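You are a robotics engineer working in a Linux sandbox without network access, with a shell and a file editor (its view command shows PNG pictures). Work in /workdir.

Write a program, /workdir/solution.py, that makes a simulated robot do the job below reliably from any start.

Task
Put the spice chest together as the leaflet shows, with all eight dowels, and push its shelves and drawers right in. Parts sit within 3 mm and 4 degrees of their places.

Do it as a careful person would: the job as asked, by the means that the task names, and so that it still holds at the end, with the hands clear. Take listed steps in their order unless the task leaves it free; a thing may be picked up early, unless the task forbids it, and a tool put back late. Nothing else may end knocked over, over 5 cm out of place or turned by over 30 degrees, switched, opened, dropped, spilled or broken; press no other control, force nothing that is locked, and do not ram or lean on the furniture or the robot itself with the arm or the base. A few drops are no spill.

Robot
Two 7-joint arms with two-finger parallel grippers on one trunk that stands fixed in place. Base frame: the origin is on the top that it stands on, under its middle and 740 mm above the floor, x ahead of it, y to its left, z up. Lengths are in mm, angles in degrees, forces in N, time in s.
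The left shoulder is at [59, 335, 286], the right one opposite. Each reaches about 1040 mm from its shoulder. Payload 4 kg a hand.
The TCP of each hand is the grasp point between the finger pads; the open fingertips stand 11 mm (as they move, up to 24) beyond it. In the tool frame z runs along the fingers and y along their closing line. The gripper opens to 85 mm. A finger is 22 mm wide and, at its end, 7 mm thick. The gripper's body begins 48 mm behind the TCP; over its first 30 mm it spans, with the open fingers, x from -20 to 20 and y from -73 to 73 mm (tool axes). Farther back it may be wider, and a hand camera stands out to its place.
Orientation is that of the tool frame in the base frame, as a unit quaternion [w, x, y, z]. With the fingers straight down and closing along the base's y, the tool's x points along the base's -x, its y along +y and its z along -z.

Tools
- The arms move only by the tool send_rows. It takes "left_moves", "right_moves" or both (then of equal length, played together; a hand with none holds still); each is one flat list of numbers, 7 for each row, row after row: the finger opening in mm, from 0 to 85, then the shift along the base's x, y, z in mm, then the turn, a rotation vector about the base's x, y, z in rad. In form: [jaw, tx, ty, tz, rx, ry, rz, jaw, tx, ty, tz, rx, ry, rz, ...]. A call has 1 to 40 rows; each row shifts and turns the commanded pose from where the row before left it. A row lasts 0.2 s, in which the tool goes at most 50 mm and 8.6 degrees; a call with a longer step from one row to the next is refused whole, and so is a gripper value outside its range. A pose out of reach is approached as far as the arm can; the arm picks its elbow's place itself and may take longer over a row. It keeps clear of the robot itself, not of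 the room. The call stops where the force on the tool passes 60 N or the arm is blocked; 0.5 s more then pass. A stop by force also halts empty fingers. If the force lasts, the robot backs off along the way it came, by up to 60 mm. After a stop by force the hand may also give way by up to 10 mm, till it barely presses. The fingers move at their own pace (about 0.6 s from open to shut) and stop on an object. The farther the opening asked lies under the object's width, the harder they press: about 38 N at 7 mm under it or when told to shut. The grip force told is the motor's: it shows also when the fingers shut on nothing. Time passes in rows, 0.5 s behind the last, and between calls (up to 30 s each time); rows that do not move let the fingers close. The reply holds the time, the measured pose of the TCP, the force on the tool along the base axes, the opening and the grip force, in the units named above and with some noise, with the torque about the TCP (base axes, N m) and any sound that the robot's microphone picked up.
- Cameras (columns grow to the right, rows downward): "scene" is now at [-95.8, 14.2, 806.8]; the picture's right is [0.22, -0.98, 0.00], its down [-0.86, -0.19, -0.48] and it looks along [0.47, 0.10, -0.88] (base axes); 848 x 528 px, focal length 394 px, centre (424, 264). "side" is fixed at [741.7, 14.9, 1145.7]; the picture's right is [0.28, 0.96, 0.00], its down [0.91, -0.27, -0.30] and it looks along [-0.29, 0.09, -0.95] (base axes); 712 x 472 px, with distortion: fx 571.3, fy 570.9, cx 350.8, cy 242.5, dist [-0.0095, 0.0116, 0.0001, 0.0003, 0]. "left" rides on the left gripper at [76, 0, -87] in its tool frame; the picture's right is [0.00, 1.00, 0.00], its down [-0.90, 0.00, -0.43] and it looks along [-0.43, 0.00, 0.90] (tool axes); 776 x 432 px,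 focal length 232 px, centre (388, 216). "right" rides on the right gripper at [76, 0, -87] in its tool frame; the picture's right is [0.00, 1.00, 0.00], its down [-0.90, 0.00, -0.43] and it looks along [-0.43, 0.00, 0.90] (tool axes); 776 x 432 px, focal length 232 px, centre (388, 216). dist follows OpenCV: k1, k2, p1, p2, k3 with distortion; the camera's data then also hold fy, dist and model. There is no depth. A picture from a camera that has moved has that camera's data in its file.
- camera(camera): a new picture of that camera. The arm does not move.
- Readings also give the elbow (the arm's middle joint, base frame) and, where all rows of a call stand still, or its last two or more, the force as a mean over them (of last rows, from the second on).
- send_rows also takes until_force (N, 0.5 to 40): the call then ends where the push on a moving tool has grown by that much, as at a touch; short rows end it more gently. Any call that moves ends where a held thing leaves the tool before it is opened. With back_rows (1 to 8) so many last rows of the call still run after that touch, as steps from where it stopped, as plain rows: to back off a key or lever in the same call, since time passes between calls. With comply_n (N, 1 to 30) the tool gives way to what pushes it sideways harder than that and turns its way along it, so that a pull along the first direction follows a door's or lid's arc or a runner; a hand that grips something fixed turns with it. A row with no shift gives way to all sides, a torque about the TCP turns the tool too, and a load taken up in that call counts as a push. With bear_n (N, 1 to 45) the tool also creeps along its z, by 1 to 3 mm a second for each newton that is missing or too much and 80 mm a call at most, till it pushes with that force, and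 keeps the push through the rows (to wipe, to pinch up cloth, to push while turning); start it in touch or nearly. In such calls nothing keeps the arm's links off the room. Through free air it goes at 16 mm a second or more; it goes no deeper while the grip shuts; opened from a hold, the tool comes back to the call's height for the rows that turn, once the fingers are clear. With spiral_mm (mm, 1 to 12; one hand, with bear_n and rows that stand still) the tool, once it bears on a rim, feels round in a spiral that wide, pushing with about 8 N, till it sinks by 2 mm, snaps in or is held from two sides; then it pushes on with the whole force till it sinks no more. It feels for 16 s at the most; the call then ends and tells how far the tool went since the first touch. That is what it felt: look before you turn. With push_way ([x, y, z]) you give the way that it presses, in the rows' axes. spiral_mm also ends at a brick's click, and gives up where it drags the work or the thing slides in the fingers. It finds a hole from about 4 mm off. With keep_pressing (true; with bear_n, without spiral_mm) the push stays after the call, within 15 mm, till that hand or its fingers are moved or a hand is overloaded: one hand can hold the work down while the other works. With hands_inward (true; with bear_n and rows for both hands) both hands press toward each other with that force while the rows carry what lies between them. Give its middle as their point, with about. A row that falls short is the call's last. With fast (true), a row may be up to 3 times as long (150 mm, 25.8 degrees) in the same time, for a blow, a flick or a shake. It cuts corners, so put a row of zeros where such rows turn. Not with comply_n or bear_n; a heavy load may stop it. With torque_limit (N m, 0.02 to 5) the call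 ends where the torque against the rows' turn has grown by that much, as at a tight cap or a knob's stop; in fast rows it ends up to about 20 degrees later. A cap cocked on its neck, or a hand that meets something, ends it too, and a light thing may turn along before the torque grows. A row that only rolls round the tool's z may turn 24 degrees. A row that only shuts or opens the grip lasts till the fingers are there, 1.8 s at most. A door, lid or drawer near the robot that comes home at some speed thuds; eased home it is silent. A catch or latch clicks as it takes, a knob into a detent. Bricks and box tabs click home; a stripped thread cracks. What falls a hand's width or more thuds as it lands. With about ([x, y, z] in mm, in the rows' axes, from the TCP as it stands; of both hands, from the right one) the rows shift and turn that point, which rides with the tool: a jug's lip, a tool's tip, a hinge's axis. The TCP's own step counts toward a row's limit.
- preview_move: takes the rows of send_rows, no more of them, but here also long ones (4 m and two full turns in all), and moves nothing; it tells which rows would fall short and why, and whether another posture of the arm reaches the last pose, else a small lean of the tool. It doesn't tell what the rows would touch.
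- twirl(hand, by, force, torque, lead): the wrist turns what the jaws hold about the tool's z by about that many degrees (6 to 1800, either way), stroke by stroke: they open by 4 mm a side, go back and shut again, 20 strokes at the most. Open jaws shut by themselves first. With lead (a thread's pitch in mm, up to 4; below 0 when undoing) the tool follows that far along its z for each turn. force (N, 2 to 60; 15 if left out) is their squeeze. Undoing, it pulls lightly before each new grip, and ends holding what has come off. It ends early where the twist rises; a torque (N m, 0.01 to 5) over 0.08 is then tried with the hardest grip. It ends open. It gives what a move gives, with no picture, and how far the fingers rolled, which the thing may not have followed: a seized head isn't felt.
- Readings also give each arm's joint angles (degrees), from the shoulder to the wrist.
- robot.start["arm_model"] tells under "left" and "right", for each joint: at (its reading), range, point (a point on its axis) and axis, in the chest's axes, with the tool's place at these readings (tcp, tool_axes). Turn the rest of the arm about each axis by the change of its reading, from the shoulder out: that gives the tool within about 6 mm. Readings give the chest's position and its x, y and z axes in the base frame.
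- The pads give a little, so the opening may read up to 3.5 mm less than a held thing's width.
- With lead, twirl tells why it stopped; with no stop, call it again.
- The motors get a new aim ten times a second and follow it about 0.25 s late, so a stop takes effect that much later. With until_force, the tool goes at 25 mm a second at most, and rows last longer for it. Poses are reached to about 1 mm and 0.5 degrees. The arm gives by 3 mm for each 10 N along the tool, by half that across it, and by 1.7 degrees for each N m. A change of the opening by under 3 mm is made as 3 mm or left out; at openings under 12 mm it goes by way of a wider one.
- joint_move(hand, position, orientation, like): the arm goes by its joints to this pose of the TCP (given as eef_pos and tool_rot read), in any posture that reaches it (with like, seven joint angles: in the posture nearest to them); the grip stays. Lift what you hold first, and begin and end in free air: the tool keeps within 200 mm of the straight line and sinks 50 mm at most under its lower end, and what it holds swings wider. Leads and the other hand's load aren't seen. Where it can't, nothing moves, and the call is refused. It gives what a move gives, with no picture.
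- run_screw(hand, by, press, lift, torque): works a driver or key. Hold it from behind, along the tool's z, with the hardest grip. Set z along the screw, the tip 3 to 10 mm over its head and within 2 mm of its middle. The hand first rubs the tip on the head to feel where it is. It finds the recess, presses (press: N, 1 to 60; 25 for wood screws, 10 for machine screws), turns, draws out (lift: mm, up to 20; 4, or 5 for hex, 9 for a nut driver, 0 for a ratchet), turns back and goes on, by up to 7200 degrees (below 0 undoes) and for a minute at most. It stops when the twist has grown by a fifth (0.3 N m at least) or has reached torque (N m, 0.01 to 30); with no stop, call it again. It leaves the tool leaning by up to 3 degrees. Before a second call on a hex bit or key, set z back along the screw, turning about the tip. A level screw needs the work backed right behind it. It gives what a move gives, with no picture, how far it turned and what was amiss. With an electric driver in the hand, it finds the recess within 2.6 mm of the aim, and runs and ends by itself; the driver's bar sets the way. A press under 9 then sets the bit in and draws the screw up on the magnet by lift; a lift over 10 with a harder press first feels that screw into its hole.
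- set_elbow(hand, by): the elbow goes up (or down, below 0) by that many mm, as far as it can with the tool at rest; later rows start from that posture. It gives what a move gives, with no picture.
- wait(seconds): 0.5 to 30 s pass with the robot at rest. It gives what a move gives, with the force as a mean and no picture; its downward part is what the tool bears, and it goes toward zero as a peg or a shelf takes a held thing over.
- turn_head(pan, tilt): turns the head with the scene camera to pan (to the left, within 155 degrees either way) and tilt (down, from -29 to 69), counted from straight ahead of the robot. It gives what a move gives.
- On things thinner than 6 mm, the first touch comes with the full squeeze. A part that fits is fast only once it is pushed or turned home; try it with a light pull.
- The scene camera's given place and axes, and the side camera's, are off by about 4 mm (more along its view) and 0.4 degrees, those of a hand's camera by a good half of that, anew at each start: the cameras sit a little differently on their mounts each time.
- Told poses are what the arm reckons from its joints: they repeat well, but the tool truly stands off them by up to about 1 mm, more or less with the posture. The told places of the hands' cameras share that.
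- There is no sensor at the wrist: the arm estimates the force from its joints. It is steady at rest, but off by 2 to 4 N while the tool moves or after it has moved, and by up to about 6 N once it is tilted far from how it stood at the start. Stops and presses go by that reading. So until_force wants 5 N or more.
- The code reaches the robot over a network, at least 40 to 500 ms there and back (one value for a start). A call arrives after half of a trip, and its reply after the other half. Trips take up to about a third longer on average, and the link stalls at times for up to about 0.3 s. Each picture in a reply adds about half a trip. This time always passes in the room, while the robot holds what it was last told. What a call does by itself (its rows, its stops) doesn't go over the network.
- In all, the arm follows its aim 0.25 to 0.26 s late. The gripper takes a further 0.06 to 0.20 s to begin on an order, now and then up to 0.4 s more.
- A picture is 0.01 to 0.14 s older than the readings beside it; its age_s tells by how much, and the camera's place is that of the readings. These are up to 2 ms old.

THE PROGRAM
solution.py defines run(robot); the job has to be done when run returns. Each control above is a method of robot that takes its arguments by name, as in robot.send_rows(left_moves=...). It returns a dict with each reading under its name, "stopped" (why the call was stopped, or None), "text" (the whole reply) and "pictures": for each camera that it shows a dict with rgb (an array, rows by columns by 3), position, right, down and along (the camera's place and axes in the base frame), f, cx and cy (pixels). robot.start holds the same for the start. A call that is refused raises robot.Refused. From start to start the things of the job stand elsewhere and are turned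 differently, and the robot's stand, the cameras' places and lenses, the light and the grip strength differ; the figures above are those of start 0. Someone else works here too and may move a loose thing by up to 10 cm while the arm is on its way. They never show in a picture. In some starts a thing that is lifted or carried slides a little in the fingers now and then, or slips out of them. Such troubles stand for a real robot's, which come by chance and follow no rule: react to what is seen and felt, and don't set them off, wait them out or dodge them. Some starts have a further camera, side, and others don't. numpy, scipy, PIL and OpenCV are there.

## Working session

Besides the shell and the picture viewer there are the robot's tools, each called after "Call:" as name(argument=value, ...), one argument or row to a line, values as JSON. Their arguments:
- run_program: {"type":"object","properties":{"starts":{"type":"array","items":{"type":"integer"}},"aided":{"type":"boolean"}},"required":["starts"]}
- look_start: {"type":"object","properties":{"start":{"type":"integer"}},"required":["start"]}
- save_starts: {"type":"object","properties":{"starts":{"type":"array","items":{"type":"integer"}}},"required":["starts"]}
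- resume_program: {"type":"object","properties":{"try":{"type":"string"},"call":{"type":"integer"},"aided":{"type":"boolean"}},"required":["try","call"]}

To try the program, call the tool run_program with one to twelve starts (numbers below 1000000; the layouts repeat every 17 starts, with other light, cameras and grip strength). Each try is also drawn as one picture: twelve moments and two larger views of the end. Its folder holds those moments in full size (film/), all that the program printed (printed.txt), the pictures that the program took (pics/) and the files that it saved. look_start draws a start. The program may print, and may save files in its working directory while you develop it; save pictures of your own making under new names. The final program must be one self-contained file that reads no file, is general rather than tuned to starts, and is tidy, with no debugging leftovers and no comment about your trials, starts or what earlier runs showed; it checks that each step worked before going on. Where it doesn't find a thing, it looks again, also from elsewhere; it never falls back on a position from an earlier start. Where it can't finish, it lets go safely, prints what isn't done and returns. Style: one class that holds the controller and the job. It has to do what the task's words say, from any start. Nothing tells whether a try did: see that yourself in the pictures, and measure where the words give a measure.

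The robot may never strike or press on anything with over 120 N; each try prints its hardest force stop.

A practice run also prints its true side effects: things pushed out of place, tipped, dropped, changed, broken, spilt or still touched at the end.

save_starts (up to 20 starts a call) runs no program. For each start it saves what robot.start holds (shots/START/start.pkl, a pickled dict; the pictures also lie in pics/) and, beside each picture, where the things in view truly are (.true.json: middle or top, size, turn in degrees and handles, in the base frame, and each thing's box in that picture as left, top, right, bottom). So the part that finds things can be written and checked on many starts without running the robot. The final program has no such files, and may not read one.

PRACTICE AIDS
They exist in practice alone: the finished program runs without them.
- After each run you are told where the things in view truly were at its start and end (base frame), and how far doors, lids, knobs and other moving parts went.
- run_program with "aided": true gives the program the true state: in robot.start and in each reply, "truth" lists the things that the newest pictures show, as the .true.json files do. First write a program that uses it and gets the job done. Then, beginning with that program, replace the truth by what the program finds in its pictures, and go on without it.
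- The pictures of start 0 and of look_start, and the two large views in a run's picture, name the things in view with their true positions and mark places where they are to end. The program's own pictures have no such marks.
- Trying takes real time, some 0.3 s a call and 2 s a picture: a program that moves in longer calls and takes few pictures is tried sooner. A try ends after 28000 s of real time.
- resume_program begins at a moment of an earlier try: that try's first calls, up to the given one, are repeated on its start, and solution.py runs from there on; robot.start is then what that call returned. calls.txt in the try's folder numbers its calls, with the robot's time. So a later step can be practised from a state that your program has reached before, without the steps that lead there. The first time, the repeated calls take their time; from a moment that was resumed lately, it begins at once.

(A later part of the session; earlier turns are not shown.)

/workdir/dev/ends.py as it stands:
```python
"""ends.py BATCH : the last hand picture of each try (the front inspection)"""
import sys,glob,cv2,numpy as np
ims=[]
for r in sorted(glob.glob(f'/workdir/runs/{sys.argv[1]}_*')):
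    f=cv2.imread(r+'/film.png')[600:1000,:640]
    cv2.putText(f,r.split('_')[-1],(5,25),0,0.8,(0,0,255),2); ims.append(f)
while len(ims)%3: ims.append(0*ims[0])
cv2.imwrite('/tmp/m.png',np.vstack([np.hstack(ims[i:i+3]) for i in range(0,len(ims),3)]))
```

View /tmp/m.png

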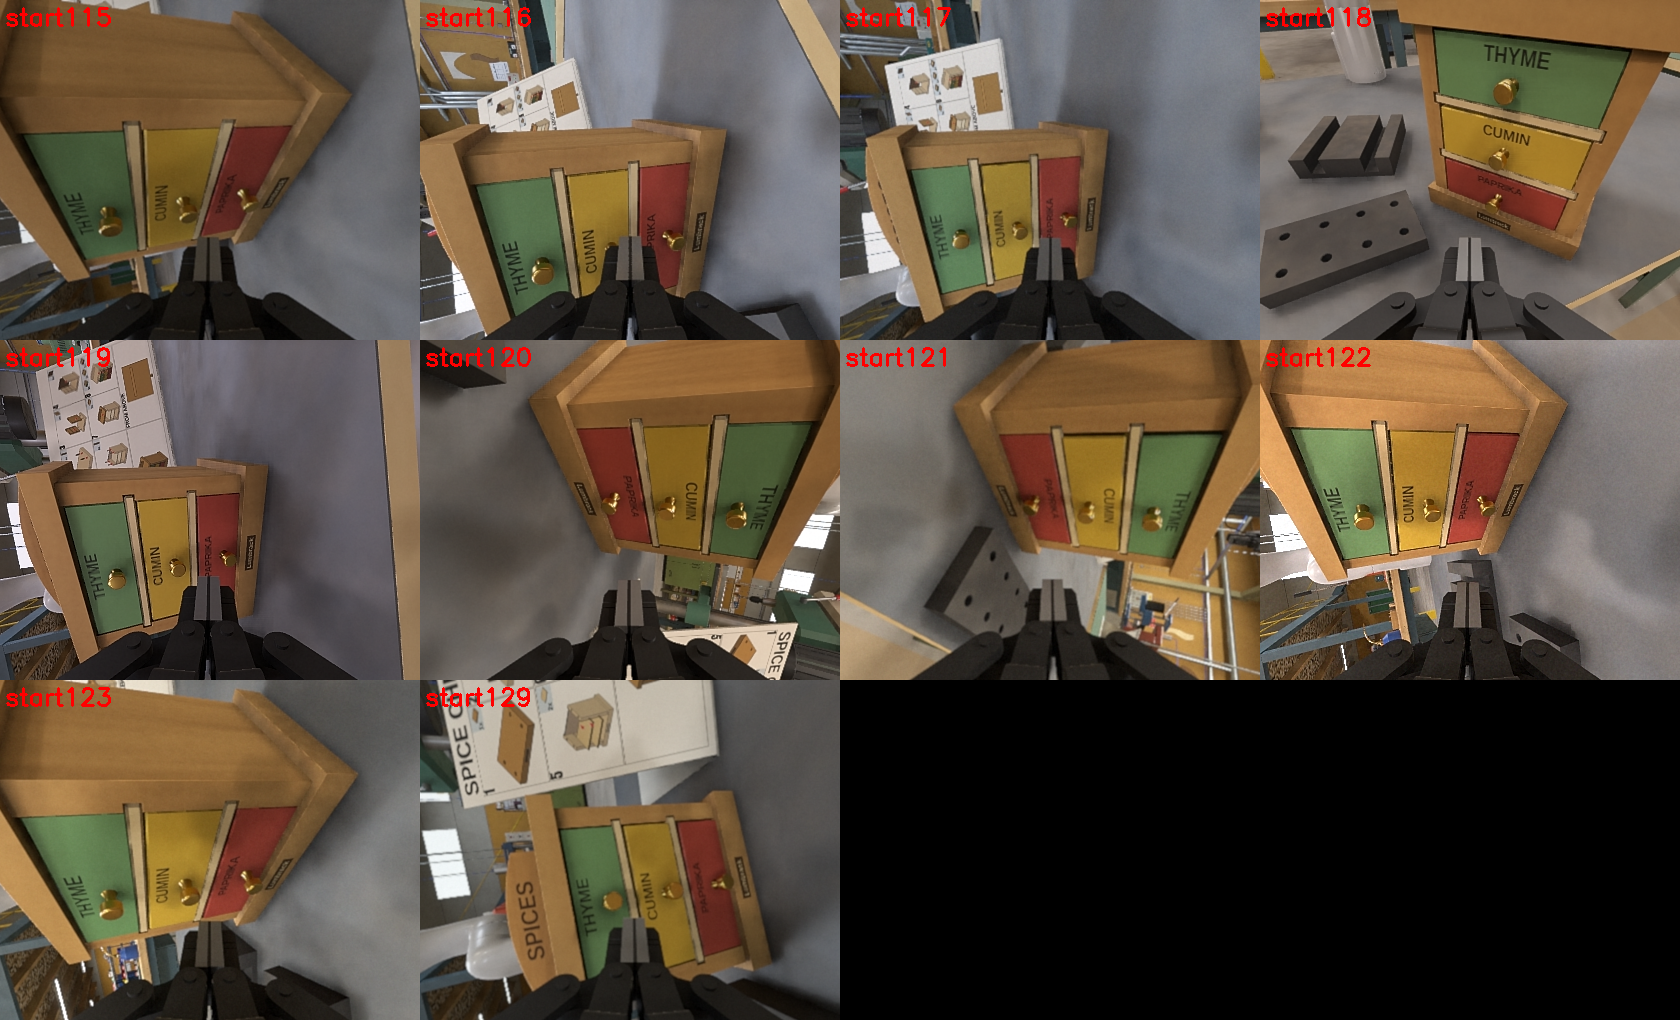

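```bash
cd /workdir && python3 dev/ends.py 055
```

```text
(no output)
```

View /tmp/m.png

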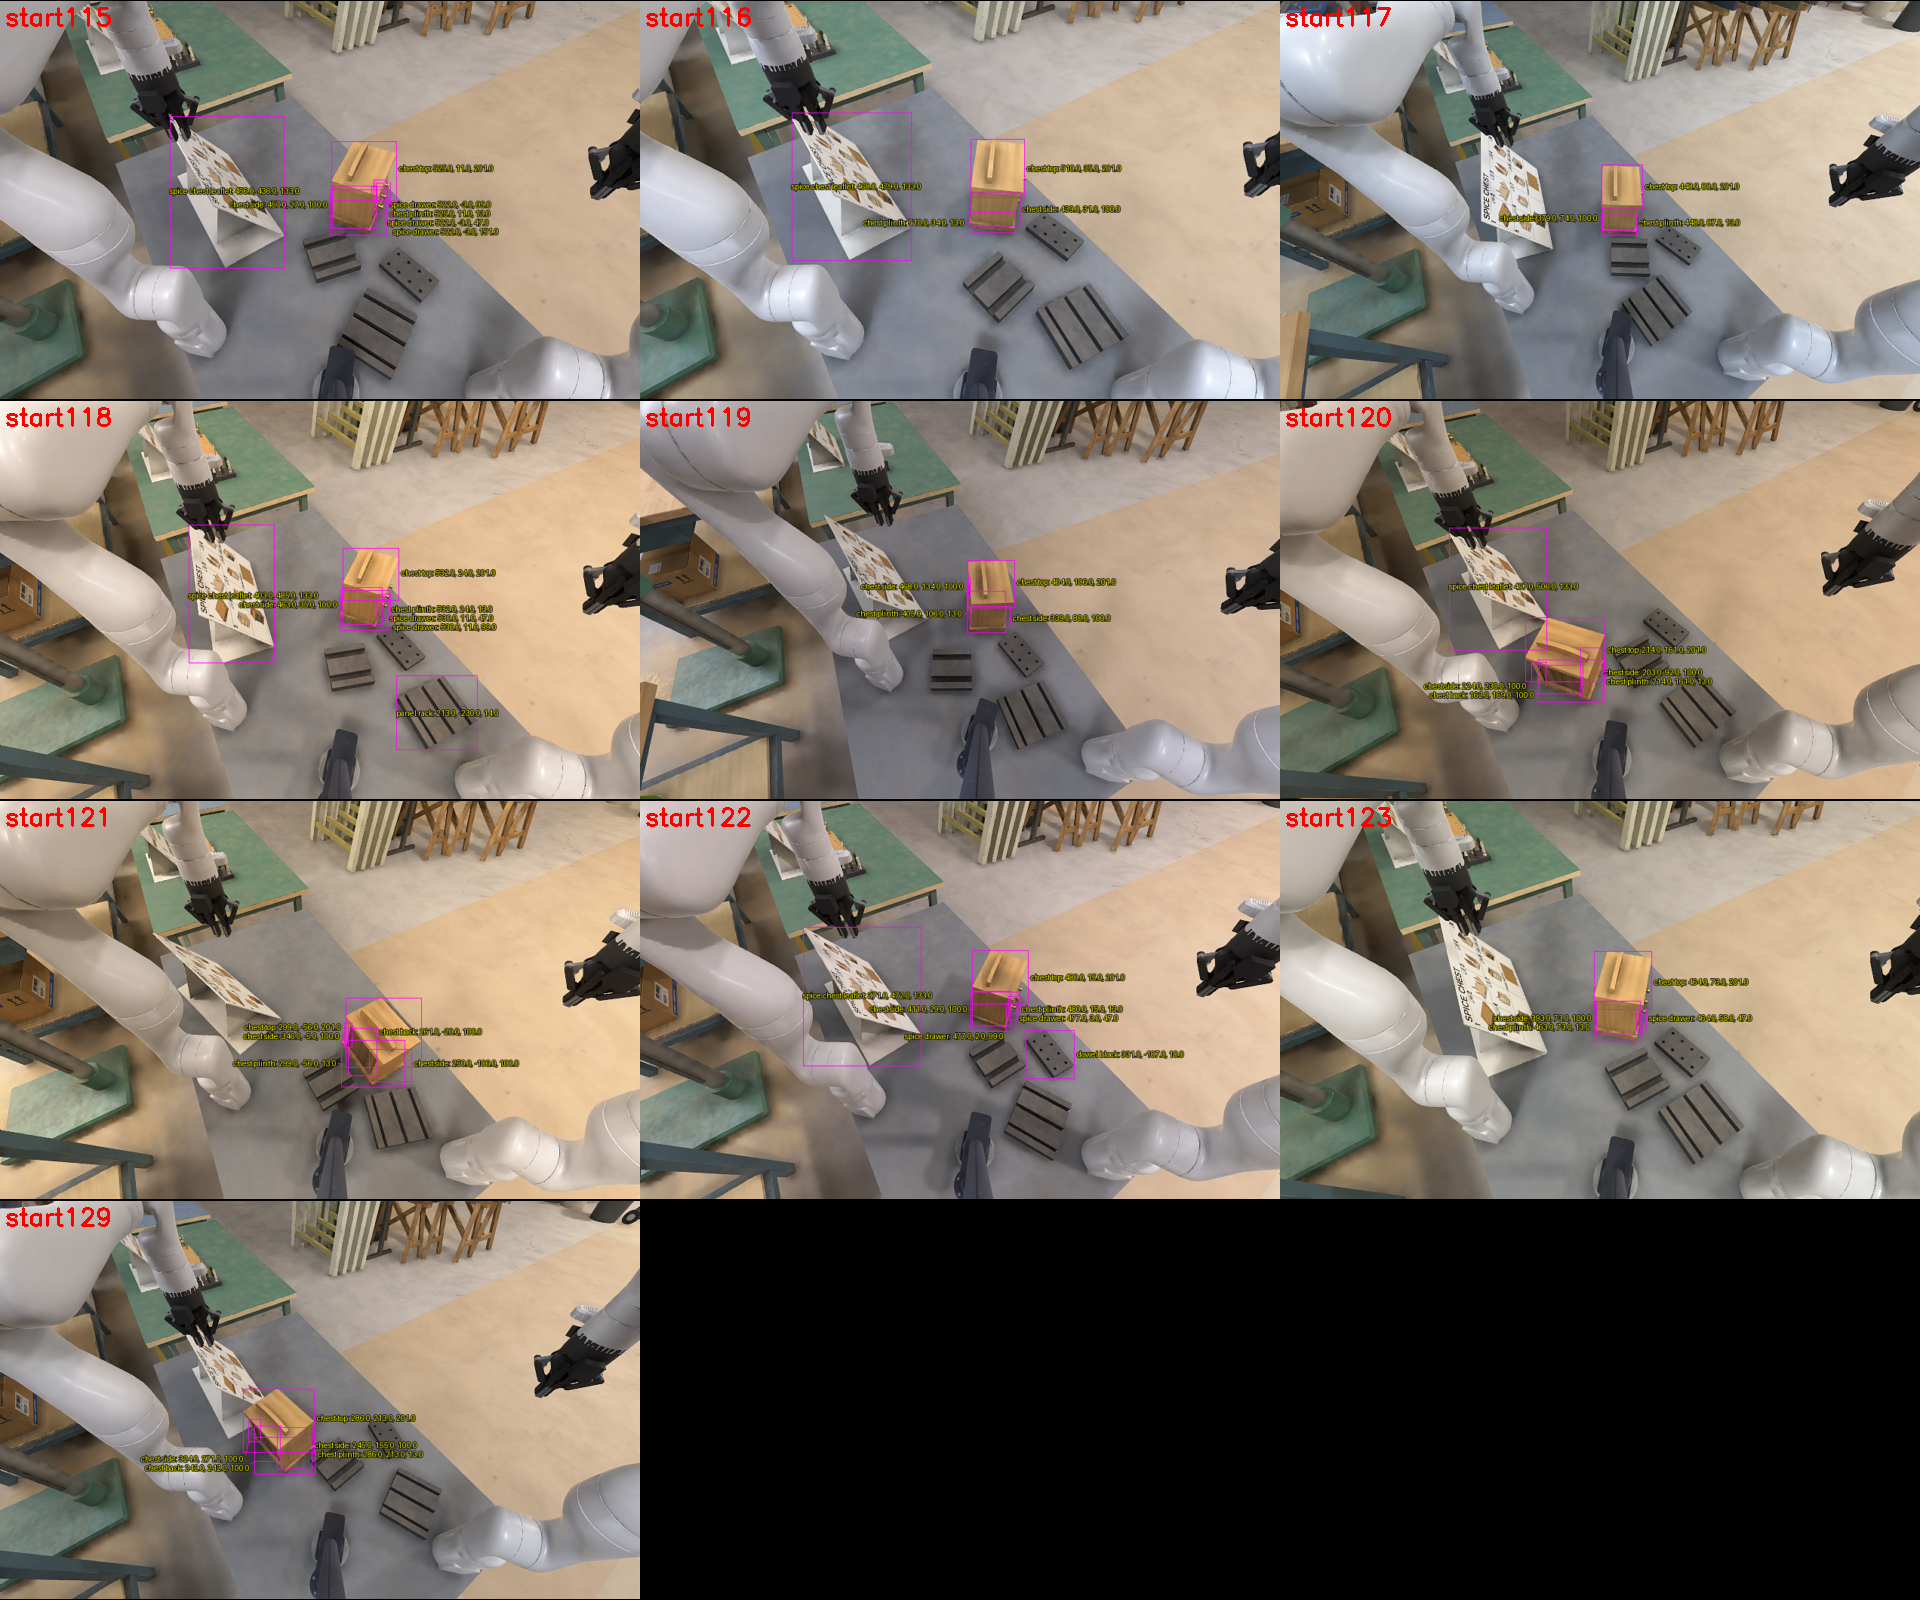

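```bash
cd /workdir && cmp solution.py keep/final_v2.py && echo same && python -c "import ast;ast.parse(open('solution.py').read());print('parses')" && wc -l solution.py && grep -n "open(\|imread\|np.load\|pickle" solution.py | head
```

```text
same
parses
2042 solution.py
```

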